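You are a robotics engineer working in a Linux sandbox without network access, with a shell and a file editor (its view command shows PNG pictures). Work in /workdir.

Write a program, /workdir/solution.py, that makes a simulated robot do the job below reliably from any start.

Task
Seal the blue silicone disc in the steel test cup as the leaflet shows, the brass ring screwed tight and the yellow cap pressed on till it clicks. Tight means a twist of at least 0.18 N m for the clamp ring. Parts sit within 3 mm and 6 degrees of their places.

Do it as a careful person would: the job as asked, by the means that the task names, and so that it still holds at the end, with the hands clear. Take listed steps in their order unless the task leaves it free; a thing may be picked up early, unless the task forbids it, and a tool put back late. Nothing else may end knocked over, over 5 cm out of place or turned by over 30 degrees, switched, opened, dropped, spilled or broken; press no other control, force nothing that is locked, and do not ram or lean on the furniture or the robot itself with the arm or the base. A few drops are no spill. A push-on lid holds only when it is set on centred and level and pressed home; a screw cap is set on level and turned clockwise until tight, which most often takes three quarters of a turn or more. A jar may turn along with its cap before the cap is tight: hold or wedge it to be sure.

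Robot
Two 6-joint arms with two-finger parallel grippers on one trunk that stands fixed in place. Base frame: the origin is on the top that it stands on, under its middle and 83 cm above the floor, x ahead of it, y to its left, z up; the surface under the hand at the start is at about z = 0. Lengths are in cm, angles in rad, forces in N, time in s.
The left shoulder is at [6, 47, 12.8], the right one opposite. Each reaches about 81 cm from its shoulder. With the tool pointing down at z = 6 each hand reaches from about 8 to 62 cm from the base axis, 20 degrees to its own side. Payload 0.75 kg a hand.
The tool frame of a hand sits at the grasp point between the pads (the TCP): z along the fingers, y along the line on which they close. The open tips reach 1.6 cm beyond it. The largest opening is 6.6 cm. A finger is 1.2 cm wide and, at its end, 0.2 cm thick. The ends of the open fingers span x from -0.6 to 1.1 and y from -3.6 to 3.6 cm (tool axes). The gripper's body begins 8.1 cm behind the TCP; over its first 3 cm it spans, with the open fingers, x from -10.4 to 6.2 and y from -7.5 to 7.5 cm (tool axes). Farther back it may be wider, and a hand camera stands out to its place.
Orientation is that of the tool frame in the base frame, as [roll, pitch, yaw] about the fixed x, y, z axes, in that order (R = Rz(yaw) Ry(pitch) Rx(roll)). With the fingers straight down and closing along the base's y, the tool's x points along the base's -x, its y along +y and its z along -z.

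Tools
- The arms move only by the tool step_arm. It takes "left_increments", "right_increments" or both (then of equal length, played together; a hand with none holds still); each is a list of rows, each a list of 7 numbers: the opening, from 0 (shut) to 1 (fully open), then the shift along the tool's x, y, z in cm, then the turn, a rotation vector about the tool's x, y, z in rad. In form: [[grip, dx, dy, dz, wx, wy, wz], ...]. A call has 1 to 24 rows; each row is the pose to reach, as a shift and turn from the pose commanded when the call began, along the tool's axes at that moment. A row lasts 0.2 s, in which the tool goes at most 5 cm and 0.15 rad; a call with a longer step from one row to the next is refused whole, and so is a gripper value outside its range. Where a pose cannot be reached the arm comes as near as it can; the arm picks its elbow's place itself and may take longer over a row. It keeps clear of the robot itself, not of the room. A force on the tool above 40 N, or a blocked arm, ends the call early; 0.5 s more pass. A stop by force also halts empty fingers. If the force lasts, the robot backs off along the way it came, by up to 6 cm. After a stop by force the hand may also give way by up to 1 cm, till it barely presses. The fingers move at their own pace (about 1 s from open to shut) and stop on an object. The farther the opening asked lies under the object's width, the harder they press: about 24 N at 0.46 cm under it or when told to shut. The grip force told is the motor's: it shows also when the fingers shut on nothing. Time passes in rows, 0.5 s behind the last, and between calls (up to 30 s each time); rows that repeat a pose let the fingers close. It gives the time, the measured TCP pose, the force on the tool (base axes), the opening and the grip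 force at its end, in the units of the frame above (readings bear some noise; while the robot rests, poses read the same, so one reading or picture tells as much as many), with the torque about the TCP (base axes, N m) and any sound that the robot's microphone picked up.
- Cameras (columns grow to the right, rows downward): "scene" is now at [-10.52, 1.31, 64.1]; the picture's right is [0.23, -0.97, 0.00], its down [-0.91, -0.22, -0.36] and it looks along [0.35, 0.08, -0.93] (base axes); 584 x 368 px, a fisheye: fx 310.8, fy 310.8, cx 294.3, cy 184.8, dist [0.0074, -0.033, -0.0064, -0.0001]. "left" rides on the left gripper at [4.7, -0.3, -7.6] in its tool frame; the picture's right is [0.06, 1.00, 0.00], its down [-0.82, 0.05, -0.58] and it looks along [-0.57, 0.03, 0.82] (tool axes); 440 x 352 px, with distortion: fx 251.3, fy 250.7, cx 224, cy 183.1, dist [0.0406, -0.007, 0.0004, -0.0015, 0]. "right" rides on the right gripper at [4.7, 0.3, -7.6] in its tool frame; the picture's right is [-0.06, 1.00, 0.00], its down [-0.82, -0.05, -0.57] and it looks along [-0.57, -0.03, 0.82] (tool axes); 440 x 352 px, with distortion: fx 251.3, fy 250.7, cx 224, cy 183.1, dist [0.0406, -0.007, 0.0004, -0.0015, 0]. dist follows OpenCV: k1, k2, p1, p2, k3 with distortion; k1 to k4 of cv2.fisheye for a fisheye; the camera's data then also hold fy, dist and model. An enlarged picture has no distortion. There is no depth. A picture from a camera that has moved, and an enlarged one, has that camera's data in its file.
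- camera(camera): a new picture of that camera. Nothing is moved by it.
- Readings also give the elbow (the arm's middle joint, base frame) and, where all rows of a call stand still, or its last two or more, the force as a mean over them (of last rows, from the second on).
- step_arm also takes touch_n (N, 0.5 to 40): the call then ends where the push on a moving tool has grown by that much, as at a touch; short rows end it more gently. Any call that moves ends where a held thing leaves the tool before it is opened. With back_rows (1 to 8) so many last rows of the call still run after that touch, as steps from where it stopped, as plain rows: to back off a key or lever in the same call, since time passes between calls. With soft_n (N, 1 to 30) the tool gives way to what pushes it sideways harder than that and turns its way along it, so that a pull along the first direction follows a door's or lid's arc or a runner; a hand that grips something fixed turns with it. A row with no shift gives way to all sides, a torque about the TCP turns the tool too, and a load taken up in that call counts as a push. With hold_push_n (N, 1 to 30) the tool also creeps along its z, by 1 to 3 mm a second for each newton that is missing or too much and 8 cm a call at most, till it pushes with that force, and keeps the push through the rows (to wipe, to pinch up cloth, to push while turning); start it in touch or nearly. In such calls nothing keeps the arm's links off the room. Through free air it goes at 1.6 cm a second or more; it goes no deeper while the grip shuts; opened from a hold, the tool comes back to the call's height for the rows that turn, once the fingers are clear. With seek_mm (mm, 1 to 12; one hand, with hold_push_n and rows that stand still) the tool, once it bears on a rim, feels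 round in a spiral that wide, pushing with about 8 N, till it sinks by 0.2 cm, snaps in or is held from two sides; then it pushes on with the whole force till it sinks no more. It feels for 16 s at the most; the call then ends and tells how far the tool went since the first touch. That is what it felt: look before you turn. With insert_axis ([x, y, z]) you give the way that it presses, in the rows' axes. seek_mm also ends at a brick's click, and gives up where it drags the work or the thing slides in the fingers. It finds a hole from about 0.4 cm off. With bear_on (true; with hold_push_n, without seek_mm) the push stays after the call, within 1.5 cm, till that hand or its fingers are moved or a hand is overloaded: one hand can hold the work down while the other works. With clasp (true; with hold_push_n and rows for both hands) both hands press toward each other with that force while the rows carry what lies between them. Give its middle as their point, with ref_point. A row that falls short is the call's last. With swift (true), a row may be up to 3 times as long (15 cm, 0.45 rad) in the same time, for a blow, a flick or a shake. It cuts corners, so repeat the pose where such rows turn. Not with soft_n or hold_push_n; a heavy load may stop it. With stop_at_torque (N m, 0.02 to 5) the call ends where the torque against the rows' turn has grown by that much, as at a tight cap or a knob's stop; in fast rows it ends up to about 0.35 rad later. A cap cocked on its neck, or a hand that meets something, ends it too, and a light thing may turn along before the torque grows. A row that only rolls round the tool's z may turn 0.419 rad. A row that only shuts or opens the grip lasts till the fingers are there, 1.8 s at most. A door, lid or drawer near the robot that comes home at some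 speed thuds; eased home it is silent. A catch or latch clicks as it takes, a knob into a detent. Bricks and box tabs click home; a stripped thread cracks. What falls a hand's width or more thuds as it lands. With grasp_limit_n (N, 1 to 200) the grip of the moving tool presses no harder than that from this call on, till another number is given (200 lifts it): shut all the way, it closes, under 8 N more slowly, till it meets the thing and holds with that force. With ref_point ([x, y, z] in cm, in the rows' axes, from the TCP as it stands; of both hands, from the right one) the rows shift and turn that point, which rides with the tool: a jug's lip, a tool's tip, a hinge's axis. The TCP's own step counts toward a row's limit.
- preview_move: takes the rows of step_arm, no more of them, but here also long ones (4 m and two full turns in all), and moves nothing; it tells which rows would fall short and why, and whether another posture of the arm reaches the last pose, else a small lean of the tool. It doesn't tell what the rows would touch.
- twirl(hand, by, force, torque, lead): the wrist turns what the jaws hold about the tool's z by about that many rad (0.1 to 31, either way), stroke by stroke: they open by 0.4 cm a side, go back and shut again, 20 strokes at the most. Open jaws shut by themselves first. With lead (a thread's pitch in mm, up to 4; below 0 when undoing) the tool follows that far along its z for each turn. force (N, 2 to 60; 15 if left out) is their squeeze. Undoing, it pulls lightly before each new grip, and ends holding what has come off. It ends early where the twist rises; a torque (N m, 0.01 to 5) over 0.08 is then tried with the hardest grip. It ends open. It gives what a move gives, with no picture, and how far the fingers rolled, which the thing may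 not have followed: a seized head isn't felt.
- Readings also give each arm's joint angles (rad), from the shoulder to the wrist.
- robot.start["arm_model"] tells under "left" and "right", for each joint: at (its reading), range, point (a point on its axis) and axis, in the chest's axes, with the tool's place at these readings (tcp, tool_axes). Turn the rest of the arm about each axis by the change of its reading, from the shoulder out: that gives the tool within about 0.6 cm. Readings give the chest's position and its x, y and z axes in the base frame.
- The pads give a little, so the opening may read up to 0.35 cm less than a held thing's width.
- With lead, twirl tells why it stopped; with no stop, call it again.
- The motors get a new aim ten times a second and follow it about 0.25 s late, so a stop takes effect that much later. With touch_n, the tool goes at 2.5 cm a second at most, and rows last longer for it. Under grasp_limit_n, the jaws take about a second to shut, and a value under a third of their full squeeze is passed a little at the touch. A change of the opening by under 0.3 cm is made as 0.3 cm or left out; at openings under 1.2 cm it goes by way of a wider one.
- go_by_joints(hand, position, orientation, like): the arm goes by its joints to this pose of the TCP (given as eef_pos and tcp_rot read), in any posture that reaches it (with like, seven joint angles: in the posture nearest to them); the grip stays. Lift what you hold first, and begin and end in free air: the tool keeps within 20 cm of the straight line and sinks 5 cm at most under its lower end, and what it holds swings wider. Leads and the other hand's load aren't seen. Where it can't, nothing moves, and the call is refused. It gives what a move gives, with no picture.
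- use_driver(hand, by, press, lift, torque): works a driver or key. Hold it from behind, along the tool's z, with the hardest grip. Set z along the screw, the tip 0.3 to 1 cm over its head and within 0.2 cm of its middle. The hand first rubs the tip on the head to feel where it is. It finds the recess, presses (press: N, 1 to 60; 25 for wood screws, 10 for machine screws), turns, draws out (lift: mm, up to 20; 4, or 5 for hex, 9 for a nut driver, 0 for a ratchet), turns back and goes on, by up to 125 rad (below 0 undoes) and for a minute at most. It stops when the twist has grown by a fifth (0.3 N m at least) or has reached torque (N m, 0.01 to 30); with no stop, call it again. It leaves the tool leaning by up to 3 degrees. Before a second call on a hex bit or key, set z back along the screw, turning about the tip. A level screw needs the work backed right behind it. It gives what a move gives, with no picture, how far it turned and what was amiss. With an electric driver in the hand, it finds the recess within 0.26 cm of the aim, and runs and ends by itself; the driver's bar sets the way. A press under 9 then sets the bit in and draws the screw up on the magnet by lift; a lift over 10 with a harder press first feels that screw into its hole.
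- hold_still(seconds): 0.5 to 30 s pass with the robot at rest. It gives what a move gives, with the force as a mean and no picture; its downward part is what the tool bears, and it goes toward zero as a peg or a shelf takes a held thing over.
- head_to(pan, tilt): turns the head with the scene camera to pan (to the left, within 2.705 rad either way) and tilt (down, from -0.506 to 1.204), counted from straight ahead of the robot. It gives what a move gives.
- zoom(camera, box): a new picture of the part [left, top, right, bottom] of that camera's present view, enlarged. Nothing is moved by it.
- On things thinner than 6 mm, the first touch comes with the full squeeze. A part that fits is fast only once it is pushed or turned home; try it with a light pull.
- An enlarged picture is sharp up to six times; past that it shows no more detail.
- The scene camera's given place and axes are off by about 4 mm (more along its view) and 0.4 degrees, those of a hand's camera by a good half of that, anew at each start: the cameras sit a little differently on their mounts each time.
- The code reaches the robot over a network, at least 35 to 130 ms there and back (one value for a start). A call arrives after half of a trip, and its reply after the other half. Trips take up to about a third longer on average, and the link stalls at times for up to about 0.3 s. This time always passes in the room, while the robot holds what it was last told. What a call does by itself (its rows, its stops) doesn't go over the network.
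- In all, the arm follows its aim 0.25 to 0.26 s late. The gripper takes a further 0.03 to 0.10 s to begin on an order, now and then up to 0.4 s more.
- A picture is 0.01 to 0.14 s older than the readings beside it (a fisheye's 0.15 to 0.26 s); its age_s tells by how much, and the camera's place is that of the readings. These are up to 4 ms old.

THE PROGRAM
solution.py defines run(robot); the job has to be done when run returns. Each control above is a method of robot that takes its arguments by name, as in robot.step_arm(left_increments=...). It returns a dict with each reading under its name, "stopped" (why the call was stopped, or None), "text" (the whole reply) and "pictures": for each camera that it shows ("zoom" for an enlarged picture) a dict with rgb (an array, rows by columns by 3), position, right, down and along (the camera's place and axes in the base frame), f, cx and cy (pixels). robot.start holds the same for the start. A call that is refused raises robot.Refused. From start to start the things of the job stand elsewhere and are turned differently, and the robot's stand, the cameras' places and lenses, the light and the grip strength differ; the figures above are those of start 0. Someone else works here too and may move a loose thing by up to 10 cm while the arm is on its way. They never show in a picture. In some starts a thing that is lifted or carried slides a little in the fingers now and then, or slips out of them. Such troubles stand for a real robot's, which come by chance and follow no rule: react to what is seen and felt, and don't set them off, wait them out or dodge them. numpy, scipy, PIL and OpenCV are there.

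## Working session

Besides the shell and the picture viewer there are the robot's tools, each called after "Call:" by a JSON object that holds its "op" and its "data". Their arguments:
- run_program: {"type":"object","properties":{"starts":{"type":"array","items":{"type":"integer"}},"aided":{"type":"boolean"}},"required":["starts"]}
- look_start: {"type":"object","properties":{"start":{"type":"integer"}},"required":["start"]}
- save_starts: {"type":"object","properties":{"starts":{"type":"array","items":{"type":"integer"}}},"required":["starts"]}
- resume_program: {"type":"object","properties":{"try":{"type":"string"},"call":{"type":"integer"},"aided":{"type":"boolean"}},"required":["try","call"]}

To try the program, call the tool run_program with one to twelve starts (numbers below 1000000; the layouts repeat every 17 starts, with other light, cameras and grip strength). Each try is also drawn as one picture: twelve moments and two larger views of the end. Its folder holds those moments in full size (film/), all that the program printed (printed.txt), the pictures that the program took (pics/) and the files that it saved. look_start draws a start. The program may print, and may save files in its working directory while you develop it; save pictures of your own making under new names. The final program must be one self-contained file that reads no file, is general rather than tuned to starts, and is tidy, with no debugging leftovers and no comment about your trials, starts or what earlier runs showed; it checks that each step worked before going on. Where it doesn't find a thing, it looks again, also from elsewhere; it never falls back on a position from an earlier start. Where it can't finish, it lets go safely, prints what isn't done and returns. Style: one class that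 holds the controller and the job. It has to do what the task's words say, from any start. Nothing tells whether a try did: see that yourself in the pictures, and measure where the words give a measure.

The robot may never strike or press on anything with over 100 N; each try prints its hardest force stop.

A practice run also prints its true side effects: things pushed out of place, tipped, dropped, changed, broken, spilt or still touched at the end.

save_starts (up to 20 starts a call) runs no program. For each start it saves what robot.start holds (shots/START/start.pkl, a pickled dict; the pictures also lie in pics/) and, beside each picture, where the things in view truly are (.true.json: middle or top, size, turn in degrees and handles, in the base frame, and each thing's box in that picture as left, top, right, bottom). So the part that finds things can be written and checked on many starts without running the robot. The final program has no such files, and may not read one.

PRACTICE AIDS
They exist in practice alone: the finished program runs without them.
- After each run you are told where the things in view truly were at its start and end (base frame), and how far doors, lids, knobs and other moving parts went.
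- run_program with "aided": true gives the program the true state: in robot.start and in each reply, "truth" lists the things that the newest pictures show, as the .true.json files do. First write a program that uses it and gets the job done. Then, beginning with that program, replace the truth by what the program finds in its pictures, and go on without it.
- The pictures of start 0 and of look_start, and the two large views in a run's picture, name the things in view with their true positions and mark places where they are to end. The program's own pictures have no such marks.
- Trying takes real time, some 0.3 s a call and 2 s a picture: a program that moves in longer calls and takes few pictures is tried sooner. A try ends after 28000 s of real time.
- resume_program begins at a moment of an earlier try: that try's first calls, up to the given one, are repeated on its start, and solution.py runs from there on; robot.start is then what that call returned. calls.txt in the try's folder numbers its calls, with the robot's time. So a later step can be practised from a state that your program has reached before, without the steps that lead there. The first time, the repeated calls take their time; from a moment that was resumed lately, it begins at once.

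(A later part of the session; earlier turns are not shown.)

```bash
cd /workdir; cat src/20_vision.py src/25_search.py
```

```text
    # ---------------------------------------------------------------- vision

    def camera_mount(self, hand):
        """A hand camera in its tool's frame, with the part of its view that shows the work."""
        picture = self.robot.start["pictures"][hand]
        place, rot = self.pose(hand)
        mount = SimpleNamespace(place=rot.T @ (np.array(picture["position"]) - place), f=picture["f"],
                                axes=np.array([picture[k] for k in ("right", "down", "along")]) @ rot,
                                middle=np.array([picture["cx"], picture["cy"]]), quality=0.0)
        half = picture["f"] * np.array([0.45, 0.36])
        middle = project(mount, TIP + [0.0, 0.0, 2.0])
        mount.box = [int(round(v)) for v in (*(middle - half), *(middle + half))]
        return mount

    @staticmethod
    def prepare(picture):
        """A picture with its camera and its field of edge directions (as doubled angles)."""
        rgb = cv2.GaussianBlur(np.asarray(picture["rgb"], np.float32), (0, 0), 0.7)
        tone = np.sqrt(rgb + 8.0)
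        soft = cv2.GaussianBlur(tone, (0, 0), 0.7)
        gx, gy = cv2.Sobel(soft, -1, 1, 0, scale=0.125), cv2.Sobel(soft, -1, 0, 1, scale=0.125)
        power = (gx * gx + gy * gy).sum(2)
        floor = 12.0 * np.median(power) + 0.002
        field = np.dstack([(gx * gx - gy * gy).sum(2), (2 * gx * gy).sum(2)]) / (power + floor)[..., None]
        return SimpleNamespace(rgb=rgb, tone=tone, field=field.astype(np.float32), noise=np.sqrt(floor),
                               free=np.ones(rgb.shape[:2], np.uint8), place=np.array(picture["position"]),
                               axes=np.array([picture[k] for k in ("right", "down", "along")]), f=picture["f"],
                               middle=np.array([picture["cx"], picture["cy"]]))

    @staticmethod
    def rims(edges, view, centre, normal, count=96):
        """Points of a part's edges that face the camera, and their directions, in the part's frame."""
        angle = np.linspace(0, 2 * np.pi, count, endpoint=False)
        radial = np.stack([np.cos(angle), np.sin(angle), 0 * angle], 1)
        eye = (view.place - centre) @ tilt_to(normal)
        points, along = [], []
        for radius, height, side in edges:
            ring, seen = radius * radial + height * UP, np.ones(count, bool)
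            if abs(side) > 1:
                seen = side * (radial @ eye - radius) < 0
            for other, above, other_side in edges:
                if other_side * side > 0 and above > height:
                    cut = ring + (eye - ring) * (above - height) / (eye[2] - height)
                    seen &= side * (np.hypot(cut[:, 0], cut[:, 1]) - other) > 0.02
            points.append(ring[seen])
            along.append(np.cross(UP, radial[seen]))
        return np.vstack(points), np.vstack(along)

    @staticmethod
    def trace(view, points, along):
        """Where edge points fall in a picture, their normals there, and which of them can be seen."""
        pixels = project(view, points)
        way = unit(project(view, points + 0.01 * along) - pixels)
        inside = ((pixels > 3) & (pixels < np.array(view.free.shape[::-1]) - 4)).all(1)
        return pixels, way[:, ::-1] * [1, -1], inside & (sample(view.free, pixels) > 0)

    def match(self, view, points, along, reach):
        """The best shift of these edges across the view, within reach (cm), and its score."""
        pixels, normals, seen = self.trace(view, points, along)
        middle = points.mean(0)
        depth = (middle - view.place) @ view.axes[2]
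        span = int(reach * view.f / depth) + 1
        low = np.floor(pixels.min(0)).astype(int) - 1
        spot = np.rint(pixels - low).astype(int)
        template = np.zeros((*(spot.max(0) + 2)[::-1], 2), np.float32)
        doubled = np.stack([normals[:, 0] ** 2 - normals[:, 1] ** 2, 2 * normals[:, 0] * normals[:, 1]], 1)
        np.add.at(template, (spot[:, 1], spot[:, 0]), doubled)
        window = cv2.warpAffine(view.field * view.free[..., None], np.c_[np.eye(2), span - low],
                                tuple(int(n) + 2 * span for n in template.shape[1::-1]))
        _, score, _, best = cv2.minMaxLoc(cv2.matchTemplate(window, template, cv2.TM_CCORR))
        return score / len(points), (np.array(best) - span) * depth / view.f @ view.axes[:2]

    def find_edges(self, view, points, along, width):
        """The strongest edge within some pixels of each point: its place, normal and whether there is one."""
        pixels, normals, seen = self.trace(view, points, along)
        steps = np.arange(-width - 1, width + 1.01, 0.5)
        across = pixels[:, None] + steps[:, None] * normals[:, None]
        side = (normals[:, ::-1] * [1.5, -1.5])[:, None]
        profile = sum(sample(view.tone, across + k * side) for k in (-1, 0, 1)) / 3
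        slope = np.linalg.norm(profile[:, 2:] - profile[:, :-2], axis=2)
        peak = slope[:, 1:-1].argmax(1) + 1
        before, top, after = (slope[np.arange(len(peak)), peak + k] for k in (-1, 0, 1))
        found = seen & (top >= before) & (top >= after) & (top > 0.8 * view.noise)
        offset = steps[1:-1][peak] + 0.25 * (before - after) / (before - 2 * top + after - 1e-9)
        return pixels + offset[:, None] * normals, normals, found, seen

    def refine(self, view, edges, centre, normal, prior, widths=(3.0, 2.0, 1.5)):
        """Fit a part's edges to the picture; prior is a guess and its spreads (cm, cm upward, rad)."""
        guess = np.r_[prior[0], prior[1][:2]]
        weight = 1.0 / np.array(prior[2])[[0, 0, 1, 2, 2]]
        x = np.r_[centre, normal[:2]]

        def split(x):
            return x[:3], np.r_[x[3:], np.sqrt(max(1 - x[3:] @ x[3:], 0.1))]

        for width in widths:
            points, along = self.rims(edges, view, *split(x))
            rot = tilt_to(split(x)[1])
            spots, normals, found, seen = self.find_edges(view, x[:3] + points @ rot.T, along @ rot.T, width)

            def misses(x):
                pixels = project(view, x[:3] + points[found] @ tilt_to(split(x)[1]).T)
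                return ((pixels - spots[found]) * normals[found]).sum(1)

            for _ in range(5):
                miss = misses(x)
                slope = np.stack([misses(x + step) - miss for step in 1e-4 * np.eye(5)], 1) * 1e4
                trust = 0.5 / (1 + (4 * miss / width) ** 2)
                system = slope.T @ (trust[:, None] * slope) + np.diag(weight ** 2)
                x = x - np.linalg.solve(system, slope.T @ (trust * miss) + weight ** 2 * (x - guess))
        centre, normal = split(x)
        good = np.abs(misses(x)) < 0.7
        return SimpleNamespace(centre=centre, normal=normal, quality=good.sum() / max(seen.sum(), 40),
                               seen=seen.mean(), spread=np.sqrt(np.diag(np.linalg.inv(system))))

    def locate(self, view, edges, centre, normal, spreads):
        """Search for a part round a guess of its top's centre and its axis, then fit it."""
        reach, rise, tilt = 2.5 * np.array(spreads)
        sight = unit(centre - view.place)
        grid = np.arange(-5, 6) * np.clip(tilt / 2.3, 0.05, 0.1)
        trials = []
        for lean in (unit(normal + [a, b, 0]) for a in grid for b in grid if np.hypot(a, b) <= tilt):
            points, along = (v @ tilt_to(lean).T for v in self.rims(edges, view, centre, lean, 64))
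            for step in np.arange(-int(rise / 0.25), int(rise / 0.25) + 1) * 0.25:
                start = centre + step * sight
                score, shift = self.match(view, start + points, along, reach)
                trials.append((score, start + shift, lean))
        trials.sort(key=lambda trial: -trial[0])
        starts = [(centre, normal)] + [trial[1:] for trial in trials[:min(3 + len(trials) // 25, 16)]]
        fits = [self.refine(view, edges, *start, (centre, normal, spreads)) for start in starts]
        return max(fits, key=lambda fit: fit.quality - 0.25 * np.linalg.norm(fit.normal - normal))

    def tool(self, hand):
        """The tool's place and its true axes, as far as they are known."""
        place, rot = self.pose(hand)
        return place, self.lean[hand] @ rot

    def enlarge(self, camera, box):
        return self.prepare(self.call("zoom", camera=camera, box=[int(v) for v in box])["pictures"]["zoom"])

    def look(self, hand):
        """An enlarged picture of what lies at and beyond a hand's fingertips."""
        view = self.enlarge(hand, self.mount[hand].box)
        self.anchor(hand, view)
        return view

    def anchor(self, hand, view):
        place, rot = self.tool(hand)
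        view.place, view.axes = place + rot @ self.mount[hand].place, self.mount[hand].axes @ rot.T

    def fingers(self, hand, opening):
        """The outlines of both fingers in the base frame."""
        place, rot = self.tool(hand)
        return [place + (FINGER + [0, opening / 2, 0]) * [1, side, 1] @ rot.T for side in (-1, 1)]

    def calibrate(self, hand, view):
        """Correct the camera's place on the hand by where it sees the empty fingers."""
        share = np.linspace(0.1, 0.9, 16)[:, None]
        lines = [(f[k], f[k + 1] - f[k]) for f in self.fingers(hand, STROKE * self.grip[hand]) for k in (0, 2, 3)]
        points = np.vstack([start + share * way for start, way in lines])
        along = np.vstack([unit(way) + 0 * share for _, way in lines])
        sights = np.arange(-0.75, 0.8, 0.15)[:, None] * view.axes[2]
        _, shift = max(((score, sight + shift) for sight in sights
                        for score, shift in [self.match(view, points + sight, along, 0.6)]), key=lambda t: t[0])
        for width in (3.0, 2.0):
            spots, normals, found, seen = self.find_edges(view, points + shift, along, width)
            fit = least_squares(lambda s: np.r_[((project(view, points + s) - spots) * normals).sum(1)[found], s],
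                                shift, loss="cauchy", f_scale=0.5)
            shift = fit.x
        quality = np.sum(np.abs(fit.fun[:-3]) < 0.7) / max(seen.sum(), 50)
        if quality > max(0.7, self.mount[hand].quality):
            self.mount[hand].quality = quality
            self.mount[hand].place = self.mount[hand].place - self.tool(hand)[1].T @ shift
            self.anchor(hand, view)
        return quality, shift

    def hide_fingers(self, hand, view):
        for finger in self.fingers(hand, self.state[hand + "_opening"]):
            pixels = project(view, finger)
            far = [pixels[end] + 9 * (pixels[end] - pixels[start]) for start, end in ((3, 4), (1, 0))]
            outline = np.rint(np.vstack([pixels[1:], far])).astype(np.int32)
            cv2.fillPoly(view.free, [outline], 0)
            cv2.polylines(view.free, [outline], True, 0, 9)

    @staticmethod
    def hide_part(view, name, centre, normal, margin=5):
        rings = [circle(radius, height) for radius, height, _ in EDGES[name]]
        points = np.vstack(rings + [circle(rings[-1][0, 0], -PARTS[name].height)])
        outline = cv2.convexHull(np.rint(project(view, centre + points @ tilt_to(normal).T)).astype(np.int32))
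        cv2.fillPoly(view.free, [outline], 0)
        cv2.polylines(view.free, [outline], True, 0, margin)

    @staticmethod
    def hide_all_but_mouth(view, rim):
        mouth = np.zeros_like(view.free)
        cv2.fillPoly(mouth, [np.rint(project(view, rim + circle(2.07, -0.155))).astype(np.int32)], 1)
        view.free = view.free * mouth

    def level(self, hand, view, fit):
        """Correct the tool's lean by a part that is known to lie level."""
        change = tilt_to(fit.normal).T
        place = self.pose(hand)[0]
        self.lean[hand] = change @ self.lean[hand]
        fit.centre, fit.normal = place + change @ (fit.centre - place), UP
        self.anchor(hand, view)

    @staticmethod
    def colour(view, fit, radius, height=0.0):
        """Red and blue over green, and the brightness, along a circle on a part."""
        pixels = project(view, fit.centre + circle(radius, height) @ tilt_to(fit.normal).T)
        seen = sample(view.free, pixels) > 0
        red, green, blue = np.median(sample(view.rgb, pixels)[seen if seen.any() else ~seen], 0) + 1.0
        return SimpleNamespace(red=red / green, blue=blue / green, value=max(red, green, blue))

    def looks_like(self, view, name, fit):
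        """Whether what was fitted has the colours of this part."""
        band, middle = self.colour(view, fit, 1.85), self.colour(view, fit, 0.7)
        grey = abs(band.red - 1) < 0.2 and abs(band.blue - 1) < 0.2
        if name == "capsule":
            return middle.blue > 0.8 and self.colour(view, fit, 1.42, -0.08).red > 1.1 * middle.red
        if name == "gasket":
            return band.value < np.clip(0.95 * middle.value, 95, 135) and band.blue > 0.7
        if name == "disc":
            return band.red < 0.87 and band.blue > 1.03 and middle.red < 0.87
        if name == "slip ring":
            return grey and band.value > 95 and (middle.value < 0.95 * band.value or middle.red < 0.8)
        if name == "clamp ring":
            flange = self.colour(view, fit, 2.4, -0.8)
            return flange.blue < 0.78 and (middle.blue > 0.75 or middle.value < 0.7 * flange.value)
        if name == "cap":
            return band.blue < 0.68 and middle.blue < 0.68 and middle.value > max(0.7 * band.value, 70)
        return abs(self.colour(view, fit, 2.5, -0.7).blue - 1) < 0.25

    def scan(self, view, name, edges, height):
        """All places of a scene picture that may hold this part, with their scores."""
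        found = []
        brightest = 1.28 * np.percentile(view.rgb.max(2), 10) if name == "gasket" else np.inf
        for x, y in CELLS:
            centre = np.array([x, y, height])
            pixel = project(view, centre)
            if pixel.min() < 0 or (pixel > view.free.shape[::-1]).any():
                continue
            points, along = self.rims(edges, view, centre, UP, 64)
            score, shift = self.match(view, centre + points, along, 2.8)
            ray = centre + shift - view.place
            fit = SimpleNamespace(centre=view.place + ray * (height - view.place[2]) / ray[2], normal=UP)
            if score > 0.1 and self.looks_like(view, name, fit) and self.colour(view, fit, 1.85).value < brightest:
                found.append((score, fit.centre))
        return found

    # ------------------------------------------------------- finding things

    def see(self, name, centre, normal, spreads, edges=None):
        """Look for a part near a place through the working hand's camera."""
        view = self.look(self.hand)
        if self.held is None and self.mount[self.hand].quality < 0.95:
            self.calibrate(self.hand, view)
        self.hide_fingers(self.hand, view)
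        return view, self.identify(view, name, centre, normal, spreads, edges)

    def identify(self, view, name, centre, normal, spreads, edges=None):
        if edges is None:
            edges = self.seat_model()[1] if name == "cup" else EDGES[name]
        fit = self.locate(view, edges, centre, normal, spreads)
        if edges is FILLED:
            fit = self.refine(view, OUTSIDE, fit.centre, fit.normal, (centre, normal, spreads))
        fit.found = fit.quality > 0.45 and self.looks_like(view, name, fit)
        return fit

    def search(self, name, centre, normal, spreads, wider):
        """Look for a part near a pose, and if it doesn't show well there, with a wider axis and spreads."""
        view, fit = self.see(name, centre, normal, spreads)
        if not fit.found or fit.quality < (0.6 if self.held else 0.72):
            fit = max(fit, self.identify(view, name, centre, *wider), key=lambda f: (f.found, f.quality))
        return view, fit

    def see_held(self, spreads=(0.1, 0.1, 0.04)):
        """Measure anew how the part sits in the fingers."""
        place, rot = self.tool(self.hand)
        normal = rot @ self.held.normal
        view, fit = self.search(self.held.name, place + rot @ self.held.centre, normal, spreads,
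                                (normal, (0.3, 0.2, 0.15)))
        centre = rot.T @ (fit.centre - place)
        gone = self.state[self.hand + "_opening"] < 0.5 * self.held.width
        if np.linalg.norm(centre - self.held.centre) > 0.2 and self.state[self.hand + "_finger_force"] < 0.15:
            gone |= self.feel("finger_force") < 0.15
        if gone or not (fit.found or fit.quality > 0.7) or centre[2] > TIP[2] + 0.05:
            name, self.held = self.held.name, None
            raise RuntimeError(f"the {name} is not in the fingers")
        self.held.centre, self.held.normal = centre, rot.T @ fit.normal
        return view, fit

    def seat_model(self):
        """What the next part goes on: its name, the edges that show, and the height of its top."""
        if "clamp ring" in self.stack:
            return "clamp ring", EDGES["clamp ring"], PARTS["cup"].height + FITTED[len(self.stack) - 1]
        return "cup", FILLED if "slip ring" in self.stack else EDGES["cup"], PARTS["cup"].height

    def survey(self, effort):
        """Picture the table with the arms out of the way; with more effort, from other places too."""
        if self.held and effort:
            self.put_back()
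        for hand in HANDS:
            self.park(hand)
        self.call("head_to", pan=(0.0, 0.4, -0.4)[effort % 3], tilt=1.2)
        scene = self.call("camera", camera="scene")["pictures"]["scene"]
        targets = [(20, 16), (20, -17)] + [(8, 0), (34, 0), (28, -28), (28, 28)] * (effort > 0)
        self.tiles, self.spent = [], []
        for x, y in targets:
            ray = np.array([scene[k] for k in ("right", "down", "along")]) @ np.subtract([x, y, 2], scene["position"])
            middle = scene["f"] * np.arctan2(np.hypot(*ray[:2]), ray[2]) * unit(ray[:2]) + [scene["cx"], scene["cy"]]
            half = 0.335 * scene["f"]
            middle = np.clip(middle, half, np.array(scene["rgb"].shape[1::-1]) - half)
            self.tiles.append(self.enlarge("scene", [*(middle - half), *(middle + half)]))
        for hand, side in HANDS.items() if effort > 1 else ():
            self.move(hand, [15, 18 * side, 20], DOWN)
            view = self.enlarge(hand, [0, 0, *self.robot.start["pictures"][hand]["rgb"].shape[1::-1]])
            self.anchor(hand, view)
            self.hide_fingers(hand, view)
            view.place = view.place - self.offset[hand]
            self.tiles.append(view)
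            self.park(hand)

    def find(self, name, edges, heights, sure):
        """The top of a part in the scene, looking again where the pictures at hand don't show it.

        A faint likeness counts only where the part may have fallen.
        """
        def count(centre, places, radius=3.2):
            return sum(np.hypot(*(centre - place)[:2]) < radius for place in places)

        for effort in range(4):
            if effort or not self.tiles:
                self.survey(effort)
            found, clear = [], False
            for score, centre in (c for view in self.tiles for z in heights for c in self.scan(view, name, edges, z)):
                least = sure - 0.04 * effort - 0.25 * bool(count(centre, self.trail, 7.0))
                if score > least and not count(centre, self.spent + [self.cup] * (self.cup is not None)):
                    found.append((score - 0.2 * count(centre, self.misled), centre))
                    clear |= found[-1][0] > least
            if clear or found and effort == 3:
                return max(found, key=lambda candidate: candidate[0])[1]
        raise RuntimeError(f"the {name} is nowhere to be seen")

    def find_seat(self):
        name, edges, height = self.seat_model()
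        if self.cup is None:
            if name == "cup":
                edges = [OUTSIDE[0], OUTSIDE[-1], (2.7, -4.3, 1)]
            self.cup = self.find(name, edges, [height], 0.72 if name == "cup" else 0.55)
        return np.r_[self.cup[:2], height]

    def find_part(self, name):
        """Look for a part where it lies ready, and lower down, where it comes to lie if it falls."""
        part = PARTS[name]
        heights = {part.lies, min(part.lies, part.height + 0.6)}
        return self.find(name, EDGES[name], heights, 0.55 if name == "clamp ring" else 0.77)

    def see_seat(self, guess, spreads, edges=None, least=0.65):
        """Find what the next part goes on; past what the fingers hold, a poor view (least) only confirms it."""
        name = self.seat_model()[0]
        if self.held:
            view, held = self.see_held()
            self.hide_part(view, self.held.name, held.centre, held.normal)
            fit = self.identify(view, name, guess, UP, spreads)
            if fit.seen < 0.15 or fit.quality < 0.65:
                fit.centre = guess
            fit.found = fit.quality > least
        else:
            view, fit = self.see(name, guess, UP, spreads, edges)
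        if not fit.found or fit.normal[2] < np.cos(0.17):
            self.cup = self.seat = None
            raise RuntimeError(f"the {name} is not where it was seen")
        self.seat = fit.centre
        return view, fit

    def free_spot(self, cup):
        """A bare place on the table where both hands can work on the cup."""
        x, y = np.meshgrid(np.arange(8.0, 36.0, 0.2), np.arange(-15.0, 15.0, 0.2), indexing="ij")
        ground = np.dstack([x, y, 0 * x + 0.4])
        busy = np.zeros(x.shape, bool)
        for view in self.tiles[:2]:
            view = SimpleNamespace(**{**vars(view), "free": view.free.copy()})
            self.hide_part(view, "cup", cup, UP, margin=15)
            edges = np.linalg.norm(cv2.blur(view.field, (3, 3)), axis=2) * view.free
            edges[[0, -1]] = edges[:, [0, -1]] = 0
            busy |= sample(edges, project(view, ground)) > 0.6
        room = 0.2 * cv2.distanceTransform(np.uint8(~busy), cv2.DIST_L2, 5)
        stretch = np.hypot(x - SHOULDER[0], np.abs(y) + SHOULDER[1])
        score = np.minimum(room, 4.2) * 3 + np.minimum(room, 7.0) * 0.5 - 0.1 * stretch
        score -= np.maximum(stretch - 53.0, 0) + 2 * np.maximum(TRUNK_ROOM + 1.5 - x, 0)
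        best = np.unravel_index(score.argmax(), score.shape)
        if room[best] < 3.2:
            raise RuntimeError("there is no free place for the cup")
        return np.array([x[best], y[best], cup[2]])
```

```bash
cd /workdir; cat src/30_skills.py
```

```text
    # ---------------------------------------------------------------- skills

    def tip(self):
        place, rot = self.tool(self.hand)
        return place + rot @ TIP

    def go(self, tip, rot=None, pace=3.0):
        """Take the working hand's fingertips to a place, with the tool's true axes as given."""
        if rot is None:
            rot = self.tool(self.hand)[1]
        self.move(self.hand, tip - rot @ TIP, self.lean[self.hand].T @ rot, pace)

    def rise(self):
        """Go straight up till the fingers and their load clear everything; returns that height."""
        high = self.offset[self.hand][2] + self.seat_model()[2] + 2.0
        if self.held:
            part = PARTS[self.held.name]
            high += max(part.height - part.depth, 0.0)
        if self.tip()[2] < high - 0.6:
            self.go(np.r_[self.tip()[:2], high], pace=1.5)
        return high

    def travel(self, tip, rot=DOWN):
        high = self.rise()
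        self.go(np.r_[tip[:2], max(high, tip[2])], rot, pace=2.2 if self.held else 3.5)
        if tip[2] < high - 0.3:
            self.go(tip, rot, pace=1.5)

    def carry(self, tip, rot):
        """Bring the part over the cup, keeping it low till it is beside it."""
        away = (self.tip() - self.seat)[:2]
        if np.hypot(*away) > 10.0:
            part = PARTS[self.held.name]
            low = self.offset[self.hand][2] + CARRY_HEIGHT + max(part.height - part.depth, 0.0)
            self.go(np.r_[self.tip()[:2], low], pace=1.5)
            self.go(np.r_[self.seat[:2] + 7.5 * unit(away), low], rot, pace=2.5)
        if self.tip()[2] < tip[2] - 0.5:
            self.go(np.r_[self.tip()[:2], tip[2]], pace=1.5)
        self.go(tip, rot, pace=2.2)

    def park(self, hand):
        """Take a hand out of the scene camera's way; one that holds a part stays low."""
        place = np.array([22.0, 35.0 * HANDS[hand], 25.0])
        if hand == self.hand and self.held:
            self.travel(np.r_[self.held.home[0][:2], self.rise()], self.upright())
        elif np.linalg.norm(self.pose(hand)[0] - place) > 3.0:
            if hand == self.hand:
                self.rise()
            self.move(hand, place, DOWN, 4.0)

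    def settle(self, tip, sideways, upward, tries=8):
        """Nudge the fingertips till the readings put them at a place; returns False where they meet a top first."""
        band = self.band[self.hand].copy()
        for _ in range(tries):
            miss = tip - self.tip()
            aside = np.hypot(*miss[:2])
            if aside < sideways and abs(miss[2]) < upward:
                break
            self.nudge(self.hand, miss, wrist=aside < 0.3 and abs(miss[2]) < upward)
            if self.state[self.hand + "_force"][2] > 6.0:
                self.band[self.hand] = band
                self.press(self.hand, 0.0, rows=2)
                return False
        return True

    def jaws(self, opening, force=200.0, rows=1):
        grips = [float(np.clip(opening / STROKE, 0, 1))] * rows
        return self.send(self.hand, [self.aim[self.hand]] * rows, grips, grasp_limit_n=force)[self.hand + "_opening"]

    def feel(self, reading, count=3):
        """The mean of a reading of the working hand while it stands still."""
        return np.mean([self.send(self.hand, [self.aim[self.hand]])[f"{self.hand}_{reading}"]
                        for _ in range(count)], axis=0)

    def use(self, hand):
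        """Make this the working hand, with the other one out of its way."""
        if hand != self.hand:
            self.park(self.hand)
            self.hand, self.seat = hand, None

    def visit_seat(self):
        """Find the cup with the working hand, and level that hand by it if it is empty."""
        guess = self.find_seat()
        centre = guess + self.offset[self.hand]
        if self.held:
            self.travel(centre + [0.5, 2.5 * HANDS[self.hand], 4.5], self.upright())
            self.see_seat(centre, (0.7, 0.3, 0.008))
            return
        self.grip[self.hand] = 1.0
        rot = self.grasp_axes(guess, UP)
        spreads, clear_views = (0.9, 0.5, 0.05), 0
        for above in (4.5, 2.5, 3.0, 2.5):
            self.travel(centre + above * UP, rot)
            view, fit = self.see_seat(centre, spreads)
            self.level(self.hand, view, fit)
            centre = fit.centre
            clear_views = clear_views + 1 if fit.quality > 0.72 else 0
            if clear_views == 2:
                break
            spreads = (0.3, 0.2, 0.015) if clear_views else (0.5, 0.3, 0.05)
        self.seat, self.offset[self.hand] = centre, centre - guess

    def grasp_axes(self, centre, normal):
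        """The tool's axes for taking a part: square to it, closing level, clear of the cup and the robot."""
        shoulder = np.array(SHOULDER) * [1, HANDS[self.hand]] - centre[:2]

        def cost(rot):
            body = centre + np.array([[6.8, 0, 0], [-9.8, 0, 0], [0, 7.5, 0], [0, -7.5, 0]]) @ rot.T
            crowding = np.maximum(6.5 - np.hypot(*body.T[:2]), 0).max()
            width = 3.0 * np.arccos(np.clip(rot[:2, 0] @ unit(shoulder), -1, 1))
            crowding += 2.0 * max(14.5 + width - np.hypot(*shoulder), 0)
            if self.seat is not None and np.hypot(*(self.seat - centre)[:2]) > 3.0:
                fingers = centre + np.outer([-5.0, -3.0, 3.0, 5.0], rot[:, 1])
                crowding += np.maximum(5.5 - np.hypot(*(fingers - self.seat).T[:2]), 0).max()
            crowding += 8.0 * sum(abs(rot[:, 1] @ way) ** 6 for way in self.barred)
            return crowding + 10.0 * abs(rot[2, 1]) + 0.5 * np.arccos(np.clip(rot[1, 1], -1, 1))

        return min((tilt_to(normal) @ turn(np.radians(yaw) * UP) @ DOWN for yaw in range(-90, 91, 10)), key=cost)

    def approach(self, name, guess, hover):
        """Hover over a part till the hand is square to it; returns its fit and the tool's axes for taking it."""
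        self.grip[self.hand] = min((PARTS[name].width + 1.2) / STROKE, 1.0)
        rot = self.grasp_axes(guess, UP)
        (self.travel if hover > 3.0 else self.go)(guess + hover * UP, rot)
        tilt = 0.1 if name in ("clamp ring", "cap") else 0.015
        fit = self.search(name, guess, UP, (0.7, 0.5, tilt), (UP, (1.2, 0.8, 0.18)))[1]
        leaning = tilt > 0.05 or fit.normal[2] < np.cos(0.06)
        for above in (1.6, 0.8, 0.8) if leaning else (0.8, 0.8):
            if not fit.found:
                break
            normal = fit.normal if fit.normal[2] < np.cos(0.06) else UP
            rot = self.grasp_axes(fit.centre, normal)
            self.go(fit.centre + above * normal, rot, pace=1.5)
            spreads = (0.25, 0.15, 0.03 if leaning else 0.015)
            fit = self.search(name, fit.centre, fit.normal, spreads, (UP, (0.4, 0.3, 0.18)))[1]
            if above < 1.0 and fit.normal @ normal > np.cos(0.08):
                break
        if not fit.found:
            raise RuntimeError(f"the {name} is not where it was seen")
        return fit, rot

    def straddle(self, name, fit, rot):
        """Bring the open fingers round a part, by what the hand's camera sees; returns whether they got down."""
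        offset = rot[:, 2] * PARTS[name].depth
        allowed = np.array([0.15, 0.08, 0.08]) * (1.0 if PARTS[name].height < 1.0 else 1.5)
        self.go(fit.centre + offset, rot, pace=0.7)
        for _ in range(4):
            if not self.settle(fit.centre + offset, allowed[1], 0.75 * allowed[2]):
                return False
            seen = self.see(name, fit.centre, -rot[:, 2], (0.15, 0.1, 0.015))[1]
            if not seen.found:
                raise RuntimeError(f"the {name} is not between the fingers")
            fit.centre, fit.normal = seen.centre, seen.normal
            if (np.abs(rot.T @ (fit.centre + offset - self.tip())) < allowed).all():
                break
        return True

    def pinch(self, part):
        """Close on a soft part with a feather grip; returns whether it is light yet sure.

        The jaws move in whole millimetres from where they rest. Opened from a squeeze and closed by as much
        again, they press in only as far as their pads had given, which is about a seventh of that squeeze.
        """
        reached, opening = part.width, part.width - 0.1
        for attempt in range(12):
            self.jaws(max(reached, opening) + 0.4)
            reached = self.jaws(opening, rows=2)
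            force = self.state[self.hand + "_finger_force"]
            if force < 1.4 * part.force and 0.4 * part.force < self.feel("finger_force") < part.force:
                return True
            chatters = force > 18.0
            opening = reached + (0.1 * (-1) ** attempt if chatters else -0.1 * (force < part.force))
        return False

    def take_raised(self, name, fit, rot):
        """Close on a part that the fingertips can reach down beside; returns the width that is held, if any."""
        part = PARTS[name]
        for _ in range(3):
            if not self.straddle(name, fit, rot):
                if part.height < 0.5 or (self.tip() - fit.centre) @ rot[:, 2] < 0.35 * part.depth:
                    return None
            if name != "gasket":
                self.jaws(0.0, part.force, rows=8)
                return part.width
            if self.pinch(part):
                return part.width
            self.jaws(part.width + 1.1, rows=2)
            rot = rot @ turn(0.13 * UP)
        raise RuntimeError("the gasket can't be held lightly enough")

    def take_flat(self, name, fit, rot, side):
        """Close on a thin part that lies on a bare top, a gasket by its wall; returns the width held, if any."""
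        width, aside = (0.5, 1.85 * side) if name == "gasket" else (PARTS[name].width, 0.0)
        self.go(fit.centre + rot @ [0.0, aside, -1.0], rot, pace=0.7)
        self.jaws(width + 1.1)
        self.go(fit.centre + rot @ [0.0, aside, -0.3], rot, pace=0.5)
        if not self.settle(fit.centre + rot @ [0.0, aside, -0.3], 0.1, 0.1):
            return None
        self.go(fit.centre + rot @ [0.0, aside, PARTS[name].height + 0.2], rot, pace=0.3)
        self.jaws(0.0, 8.0, rows=8)
        return width

    def lift(self, name, fit, width):
        """Lift what the fingers have closed on a little; returns whether it stays in them."""
        part = PARTS[name]
        place, rot = self.tool(self.hand)
        before = rot.T @ (fit.centre - place) * [1, width < part.width, 1]
        self.held = SimpleNamespace(name=name, centre=before, normal=rot.T @ fit.normal, width=width,
                                    home=(self.tip(), rot))
        self.go(self.tip() - 0.5 * rot[:, 2], rot, pace=0.5)
        try:
            self.see_held((0.1, 0.2, 0.03))
        except RuntimeError:
            self.jaws(width + 1.1, rows=2)
            return False
        slid = self.held.centre[2] - before[2]
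        if slid < 0.5 * part.depth and self.feel("finger_force") > 0.25:
            return True
        if part.height > 0.5:
            self.go(self.tip() + max(0.5 - slid, 0.0) * rot[:, 2], rot, pace=0.5)
        self.let_go(1.1)
        return False

    def pick(self, name, guess):
        """Take a part, from another side where something is in the way of a finger."""
        part, self.barred = PARTS[name], []
        for attempt in range(5):
            fit, rot = self.approach(name, guess, 4.0 if attempt == 0 else 2.5)
            flat = part.height < 0.5 and fit.centre[2] - self.offset[self.hand][2] < part.lies - 0.55
            width = None if flat else self.take_raised(name, fit, rot)
            if not width and part.height < 0.5:
                width = self.take_flat(name, fit, rot, (-1) ** attempt)
            if not width:
                self.barred.append(rot[:, 1])
            elif self.lift(name, fit, width):
                self.barred = []
                return
            guess = fit.centre
            self.go(self.tip() - 1.5 * rot[:, 2], rot, pace=1.0)
        raise RuntimeError(f"the {name} doesn't stay in the fingers")

    def upright(self):
        """The tool's axes that hold the part level."""
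        normal = DOWN @ self.held.normal
        return DOWN if normal[2] > np.cos(0.045) else tilt_to(normal).T @ DOWN

    def align(self, gap, allowed):
        """Hold the part over its seat, with its underside, or else the fingertips, this far above it."""
        part = PARTS[self.held.name]
        rot = self.upright()

        def goal(gap):
            top = rot @ (self.held.centre - TIP)
            return self.seat + np.r_[-top[:2], gap if part.height < 1 else gap + part.height - top[2]]

        covering = self.held.name in ("clamp ring", "cap")
        self.carry(goal(2.2) + [0.6, 0.0, 0.0] if covering else goal(1.3), rot)
        self.see_seat(self.seat, (0.45, 0.15, 0.008))
        rot = self.upright()
        self.go(goal(gap + 0.4), rot, pace=0.8)
        for attempt in range(8):
            self.settle(goal(gap), 0.8 * allowed, 0.09)
            self.see_seat(self.seat, (0.15, 0.06, 0.008), least=-1.0 if covering else 0.25)
            miss = goal(gap) - self.tip()
            place, axes = self.tool(self.hand)
            miss[:2] = (self.seat - place - axes @ self.held.centre)[:2]
            if np.hypot(*miss[:2]) < allowed * (1 + 0.15 * attempt) and abs(miss[2]) < 0.11 + 0.01 * attempt:
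                return
            rot = axes
        raise RuntimeError(f"the {self.held.name} can't be centred")

    def set_down(self, way):
        """Lower the part by this much, bear on it lightly and let it go."""
        self.go(self.tip() - way * UP, pace=0.4)
        self.press(self.hand, 3.0)
        self.press(self.hand, 0.0, rows=2)
        self.let_go(1.2)

    def let_go(self, margin=0.7):
        self.jaws(self.held.width + margin, rows=3)
        self.held = None
```

```bash
cd /workdir; cat src/40_job.py src/90_dev.py; cat none.py drop.py res.py
```

```text
    # --------------------------------------------------------------- the job

    def set_cup(self):
        """Find the cup, and move it if it stands where the hands can't both work on it."""
        cup = self.find_seat()
        if cup[0] > TRUNK_ROOM and np.hypot(cup[0] - SHOULDER[0], abs(cup[1]) + SHOULDER[1]) < self.reach:
            return
        if self.held:
            self.put_back()
            self.survey(0)
        spot = self.free_spot(cup)
        self.use("left" if cup[1] > 0 else "right")
        try:
            self.visit_seat()
            self.pick(self.seat_model()[0], self.seat)
            spot += self.offset[self.hand]
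            self.travel(spot + (self.tip()[2] - self.seat[2] + 2.5) * UP)
            self.see_held()
            rot = self.upright()
            self.go(spot - rot @ (self.held.centre - TIP) - 0.3 * UP, rot, pace=0.6)
        except RuntimeError:
            if self.held:
                self.put_back()
            raise
        finally:
            self.cup, self.seat, self.tiles = None, None, []
        self.let_go(1.2)
        self.find_seat()

    def fetch(self, name):
        place = self.find_part(name)
        self.use("left" if place[1] > 0 else "right")
        if self.seat is None:
            self.visit_seat()
        self.spent.append(place)
        self.misled.append(place)
        self.trail += list(np.linspace(place, self.cup, 8))
        self.pick(name, place + self.offset[self.hand])
        self.misled = []
        self.lifted = True

    def put_back(self):
        """Set what the fingers hold down where it was taken from."""
        tip, rot = self.held.home
        self.travel(tip + 1.5 * UP, rot)
        self.go(tip, rot, pace=0.5)
        self.let_go(1.1)

    def inspect(self, name):
        """Look at the cup: the fit of this part in or on it, and whether it lies square in its place."""
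        height = FITTED[len(self.stack)] + PARTS["cup"].height - self.seat_model()[2]
        self.grip[self.hand] = 1.0
        self.travel(self.seat + (2.2 + max(height, 0.0)) * UP)
        if name in ("clamp ring", "cap"):
            part = self.see(name, self.seat + (height + 0.3) * UP, UP, (0.5, 0.3, 0.08))[1]
            part.seated = part.found and part.normal[2] > np.cos(0.06) and part.centre[2] < self.seat[2] + height + 0.9
            return part
        view, _ = self.see_seat(self.seat, (0.3, 0.1, 0.01), OUTSIDE)
        place, whole = self.seat + height * UP, view.free
        rim = self.colour(view, SimpleNamespace(centre=self.seat, normal=UP), 2.31)
        brightest = 0.55 * rim.value if name == "gasket" else np.inf
        if height < 0:
            self.hide_all_but_mouth(view, self.seat)
        part = self.identify(view, name, place, UP, (0.08, 0.12, 0.08), HOLE if name == "gasket" else None)
        miss = part.centre - place
        part.found &= self.colour(view, part, 1.85).value < brightest
        part.seated = (part.found and (part.quality > 0.62 or name == "capsule")
                       and np.hypot(*miss[:2]) < 0.3 and abs(miss[2]) < 0.35 and part.normal[2] > np.cos(0.1))
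        if part.seated or part.found and part.quality > 0.75:
            return part
        view.free = whole
        part = self.identify(view, name, self.seat + 0.2 * UP, UP, (0.6, 0.4, 0.2))
        part.found &= part.quality > 0.6 and self.colour(view, part, 1.85).value < brightest
        part.seated = False
        return part

    def coax(self, name, fit):
        """Push a part that has lodged in the cup's mouth down, and one that lies on the rim to the middle."""
        aside = (fit.centre - self.seat)[:2]
        way, inside = aside - fit.normal[:2], np.hypot(*aside) < 0.45
        rot = turn(-np.arctan(way[0] / way[1]) * UP) @ DOWN
        self.grip[self.hand] = (PARTS[name].width - 0.9) / STROKE if inside else 1.0
        self.go(self.seat + 1.5 * UP, rot)
        goal = self.seat + (1.0 if inside else 0.15) * UP
        self.go(goal, rot, pace=0.5)
        self.settle(goal, 0.06, 0.08)
        if inside:
            self.go(self.seat + max(FITTED[len(self.stack)], -0.4) * UP, rot, pace=0.3)
            self.press(self.hand, 0.0, rows=2)
        else:
            self.jaws(PARTS[name].width, 3.0, rows=6)
            self.jaws(STROKE, rows=2)
        self.go(self.seat + 1.5 * UP, rot, pace=1.0)

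    def drop_in(self, name):
        """Let the capsule go inside its bore, and the flat parts just over the cup's mouth."""
        if self.held and name == "capsule":
            self.align(-0.7, 0.06)
            self.go(self.tip() - 0.8 * UP, pace=0.3)
            self.let_go(0.36)
            self.go(self.tip() + 1.2 * UP, pace=0.6)
        elif self.held:
            self.align(0.17, 0.045)
            self.let_go()
        fit = self.inspect(name)
        if fit.found and not fit.seated:
            self.tries -= 2
            self.coax(name, fit)
            fit = self.inspect(name)
        if not fit.seated:
            raise RuntimeError(f"the {name} doesn't lie in its place")

    def take_ring(self, centre):
        """Wind the wrist back over the clamp ring and take it by its collar; returns its fit."""
        self.go(centre + 0.2 * UP, pace=0.6)
        self.roll(self.hand, -2.9)
        fit = self.see("clamp ring", centre, UP, (0.3, 0.15, 0.02))[1]
        if not fit.found:
            raise RuntimeError("the clamp ring is not on the cup")
        rot = self.tool(self.hand)[1]
        rot = tilt_to(-rot[:, 2]).T @ rot
        goal = fit.centre + rot @ [0.45, 0.0, 0.6]
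        self.go(goal, rot, pace=0.5)
        self.settle(goal, 0.1, 0.15)
        self.jaws(0.0)
        return fit

    def leave_ring(self):
        """Let go of the clamp ring; returns where its top is."""
        self.press(self.hand, 0.0, rows=2)
        self.jaws(5.8)
        self.held = None
        place, rot = self.tool(self.hand)
        self.go(self.tip() + 1.0 * UP, pace=0.6)
        return place + rot[:, 2] * (TIP[2] - 0.8)

    def is_tight(self, running):
        """Bear down so that the table holds the cup, turn on a little and read the twist beyond the running one."""
        twists = []
        for force in (17.0, 22.0, 24.0):
            self.press(self.hand, force)
            self.roll(self.hand, min(self.joints(self.hand)[5] + 0.14, 3.04), 0.05)
            twists.append(self.state[self.hand + "_wrist_torque"][2] - running)
            if len(twists) > 1 and max(twists) > TIGHT + 0.1:
                break
        return max(twists) > TIGHT + 0.05

    def screw_on(self, name):
        if self.held:
            self.align(0.4, 0.07)
            self.set_down(0.85)
        fit = self.inspect(name)
        if not fit.seated:
            raise RuntimeError("the clamp ring doesn't sit level on the cup")
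        self.grip[self.hand] = 5.8 / STROKE
        self.take_ring(fit.centre)
        running = []
        for _ in range(12):
            self.press(self.hand, 12.0)
            reply = self.roll(self.hand, 2.6, 0.25, stop_at_torque=0.12)
            twist = self.feel("wrist_torque")[2]
            if not reply["stopped"] and twist < min(running, default=0.15) + 0.1:
                running.append(twist)
            elif self.is_tight(min(running, default=0.15)):
                break
            self.take_ring(self.leave_ring())
        else:
            self.leave_ring()
            raise RuntimeError("the clamp ring doesn't come tight")
        top = self.leave_ring()
        self.go(top + 2.2 * UP, pace=1.0)
        self.go(top + 2.2 * UP, DOWN)
        fit = self.see(name, top, UP, (0.3, 0.15, 0.015))[1]
        if not fit.found or fit.normal[2] < np.cos(0.06) or fit.centre[2] - self.seat[2] > FITTED[5] + 0.35:
            raise RuntimeError("the clamp ring is not level and down on the cup")
        self.seat, self.cup = fit.centre, fit.centre - self.offset[self.hand]

    def press_on(self, name):
        if self.held:
            self.align(0.3, 0.08)
            self.heard = ""
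            self.set_down(0.7)
        fit = self.inspect(name)
        if not fit.seated:
            raise RuntimeError("the cap doesn't sit level on the ring")
        self.jaws(1.5)
        self.go(fit.centre + 0.4 * UP, DOWN, pace=0.8)
        self.settle(fit.centre + 0.4 * UP, 0.1, 0.15)
        self.go(fit.centre - 0.1 * UP, DOWN, pace=0.3)
        for force in (8.0, 13.0, 18.0, 22.0, 25.0, 28.0, 31.0):
            if self.clicked() or self.press(self.hand, force)["stopped"]:
                break
        self.press(self.hand, 0.0, rows=2)
        self.go(fit.centre + 1.0 * UP, pace=0.8)
        if not self.inspect(name).seated or not self.clicked():
            raise RuntimeError("the cap doesn't click home")

    def clicked(self):
        return "snap" in self.heard or "click" in self.heard

    def try_part(self, name):
        """Find out where the cup and the part are, and go on from there till the part is fitted."""
        if self.held:
            self.see_held()
        if self.cup is None:
            self.set_cup()
        if self.lifted and self.seat is None:
            self.visit_seat()
        if not self.held and not (self.lifted and self.inspect(name).found):
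            self.fetch(name)
        {"clamp ring": self.screw_on, "cap": self.press_on}.get(name, self.drop_in)(name)

    def fit_part(self, name):
        self.lifted, self.tries = False, 12
        while True:
            try:
                self.try_part(name)
                self.stack.append(name)
                return
            except RuntimeError:
                self.tries -= 1
                if self.tries <= 0:
                    raise
                self.tiles = []
                if self.held is None:
                    self.jaws(STROKE)

    def run(self):
        try:
            for name in ORDER:
                self.fit_part(name)
        except (RuntimeError, self.robot.Refused) as reason:
            print(f"Not fitted: {', '.join(ORDER[len(self.stack):])} ({reason}).")
        try:
            if self.held:
                self.put_back()
            for hand in HANDS:
                self.park(hand)
        except (RuntimeError, self.robot.Refused) as reason:
            print(f"The hands are not parked ({reason}).")

import pickle,builtins,base64
RESUME=None
_dbg=open('dbg.txt','w')
def print(*a,**k): builtins.print(*a,file=_dbg,flush=True)
np.set_printoptions(suppress=True,precision=2,linewidth=200)
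class Dev(Job):
    def __init__(s,robot):
        s.log=[]; s.n=0; s.truth={}
        s.states={}; s.idents=[]
        if RESUME:
            s.__dict__.update(pickle.loads(base64.b64decode(RESUME))); s.robot=robot; s.tiles=[]
            if 'left_eef_pos' in robot.start: s.state=robot.start
        else: super().__init__(robot)
        s.note(robot.start,'start',{})
    def note(s,r,name,kw):
        for t in r.get('truth',[]) or []: s.truth[t['name']]=t
        s.log.append(dict(n=s.n,name=name,kw=kw,cmd=dict(s.aim),r={k:v for k,v in r.items() if k!='pictures'},pics={c:{k:v for k,v in p.items() if k!='rgb'} for c,p in r.get('pictures',{}).items()}))
    def call(s,name,**kw):
        s.states[s.n]=pickle.dumps({k:({a:b for a,b in v.items() if a!='pictures'} if k=='state' else v) for k,v in s.__dict__.items() if k not in('robot','log','states','truth','idents','tiles')})
        r=super().call(name,**kw); s.n+=1; s.note(r,name,kw)
        if r.get('stopped'): print(s.n,'STOPPED',r['stopped'])
        return r
    def save(s):
        pickle.dump(s.log,open('log.pkl','wb')); pickle.dump(s.states,open('states.pkl','wb')); pickle.dump(s.idents,open('idents.pkl','wb'))
    def tr(s,*names):
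        T=next(e['r']['truth'] for e in s.log[::-1] if e['r'].get('truth')) if any(e['r'].get('truth') for e in s.log) else []
        return [(t['name'],t['centre'],t.get('yaw'),t.get('tilt')) for t in T if any(n in t['name'] for n in names)]
    def identify(s,view,name,centre,normal,spreads,edges=None):
        fit=super().identify(view,name,centre,normal,spreads,edges); p,R=s.tool(s.hand)
        print(s.n,f'{s.state["time"]:.0f}s',name,'OK' if fit.found else 'NO','q%.2f s%.2f'%(fit.quality,fit.seen),'tool',R.T@(fit.centre-p)-TIP,'tilt',np.degrees(fit.normal[:2]).round(1),'at',fit.centre,'d',fit.centre-centre)
        s.idents.append(dict(n=s.n,name=name,centre=centre,normal=normal,spreads=spreads,edges=edges,fit=fit,place=view.place,axes=view.axes,free=np.packbits(view.free),hand=s.hand))
        im=np.clip(view.rgb,0,255).astype(np.uint8); im[view.free==0]=im[view.free==0]*0.8+[0,30,0]
        P,_=s.rims(edges or EDGES[name],view,fit.centre,fit.normal,48)
        for u,w in project(view,fit.centre+P@tilt_to(fit.normal).T): cv2.circle(im,(int(round(u)),int(round(w))),0,(255,0,0),-1)
        cv2.imwrite(f'v{s.n:03d}_{name[:4]}.jpg',im[...,::-1],[1,90])
        return fit
    def find(s,name,*a):
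        c=super().find(name,*a); print(s.n,'FIND',name,c); return c
    def free_spot(s,*a):
        c=super().free_spot(*a); print(s.n,'SPOT',c); return c
    def feel(s,reading,count=3):
        v=super().feel(reading,count)
        if 'finger' in reading: print(s.n,' feel %.2f'%v)
        return v
    def jaws(s,o,f=200.,rows=1):
        r=super().jaws(o,f,rows)
        if o<4.3 and not getattr(s,'quiet',0): print(s.n,' jaws',round(o,3),f,'->',s.state[s.hand+'_opening'],s.state[s.hand+'_finger_force'])
        return r
    def settle(s,*a,**k):
        r=super().settle(*a,**k)
        if not r: print(s.n,'BLOCKED')
        return r
    def try_part(s,name):
        try: super().try_part(name)
        except RuntimeError as e: print('SETBACK',str(e)[:70],'@%d'%s.n); raise
    def inspect(s,name):
        f=super().inspect(name); print('INSPECT',bool(f.seated),name,bool(f.found),f.centre-s.seat); return f
    def is_tight(s,running):
        s.running=running; r=super().is_tight(running); s.running=None; return r
    def roll(s,h,a,step=.4,**k):
        q=s.joints(h)[5]; r=super().roll(h,a,step,**k); t=s.state[h+'_wrist_torque'][2]
        if step==.05: print('CONFIRM %.2f'%(t-s.running),s.running,s.state[h+'_force'])
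        if step==.25: print('STROKE %.1f %.2f'%(s.joints(h)[5]-q,t),s.state[h+'_force'])
        return r
    def press(s,h,f,rows=4,**k):
        r=super().press(h,f,rows,**k)
        if len(s.stack)==6 and f>3: print('PRESS',f,s.state[h+'_force'],s.heard)
        return r
    def fit_part(s,name):
        print(s.n,'=====',name); super().fit_part(name); print('TRUTH',s.tr('cup',name[:4]))
def run(robot):
    j=Dev(robot)
    try: main(j)
    finally: j.save()
def main(j): j.run()

class Dropper(Dev):
    """opens the jaws once per part somewhere on the way to the cup"""
    def __init__(s,robot):
        super().__init__(robot); s.rng=np.random.default_rng(int(abs(robot.start['left_eef_pos'][0])*1000)+SEED); s.dropped=set(); s.armed=False
    def carry(s,tip,rot):
        k=len(s.stack)
        if k in WHICH and k not in s.dropped:
            s.dropped.add(k); s.armed=True; s.togo=s.rng.uniform(0.03,1.0)*(np.hypot(*(s.tip()-tip)[:2])+4)
        try: super().carry(tip,rot)
        finally: s.armed=False
    def send(s,hand,poses,grips=None,**o):
        if s.armed and hand==s.hand:
            p=s.aim[hand][0]
            for i,(q,_) in enumerate(poses):
                s.togo-=np.linalg.norm(q-p); p=q
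                if s.togo<0:
                    s.armed=False; g=s.grip[hand]; poses=poses[:i+2]; wide=min((s.held.width+.5)/STROKE,1)
                    r=super().send(hand,poses,[g]*i+[wide]*(len(poses)-i)); super().send(hand,[s.aim[hand]]*2,[wide]*2)
                    if s.held.width<1 or s.held.name=='gasket' : super().send(hand,[s.aim[hand]]*2,[g]*2)
                    print('DROP',s.held.name,'at',s.tip(),'@%d'%s.n); raise RuntimeError('forced drop')
        return super().send(hand,poses,grips,**o)
    def survey(s,effort):
        super().survey(effort); print('SURVEY',effort,[(a[-6:],b,d) for a,b,c,d in s.tr(ORDER[len(s.stack)][:4])])
def run(robot):
    j=Dropper(robot)
    try: j.run()
    finally: j.save()
SEED=0; WHICH=range(7)
"""res.py RUNNO: per start: truth heights after each step, setbacks, twist"""
import sys,glob,re,pickle,numpy as np
for run in sum([sorted(glob.glob(f'runs/{r}_start*')) or [f'runs/{r}'] for r in sys.argv[1:]],[]):
    txt=open(run+'/dbg.txt').read(); L=pickle.load(open(run+'/log.pkl','rb'))
    # last truth of things in the cup before the clamp ring step
    m=re.search(r'^(\d+) ===== clamp',txt,re.M); inside={}
    for e in L:
        T=e['r'].get('truth') or []
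        cup=[t for t in T if 'cup' in t['name']]
        if cup:
            for t in T:
                if np.hypot(*(np.array(t['centre'])-cup[0]['centre'])[:2])<.25 and t is not cup[0]:
                    inside.setdefault(t['name'].split()[-1] if 'ring' not in t['name'] else t['name'].split()[0],[]).append(t['centre'][2])
    s=' '.join('%s:%s'%(k[:4],'/'.join('%.1f'%z for z in sorted({round(z,1) for z in v if z<{'gasket':4.0,'capsule':2.2,'disc':3.9,'slip':4.35,'clamp':4.75,'cap':5.75}.get(k,9)}))) for k,v in inside.items())
    tw=[float(x) for x in re.findall(r'CONFIRM (\S+)',txt)]
    print(run[5:],s,'tw',np.round(tw,2),'n',len(L))
    sec=None
    for l in txt.split('\n'):
        if '=====' in l: sec=l.replace(' =====','')
        if re.search('DROP|SURVEY [1-9]|SETBACK (?!forced)|Not fitted|not parked|INSPECT False',l): print('     ',sec,':',l[:110])
```

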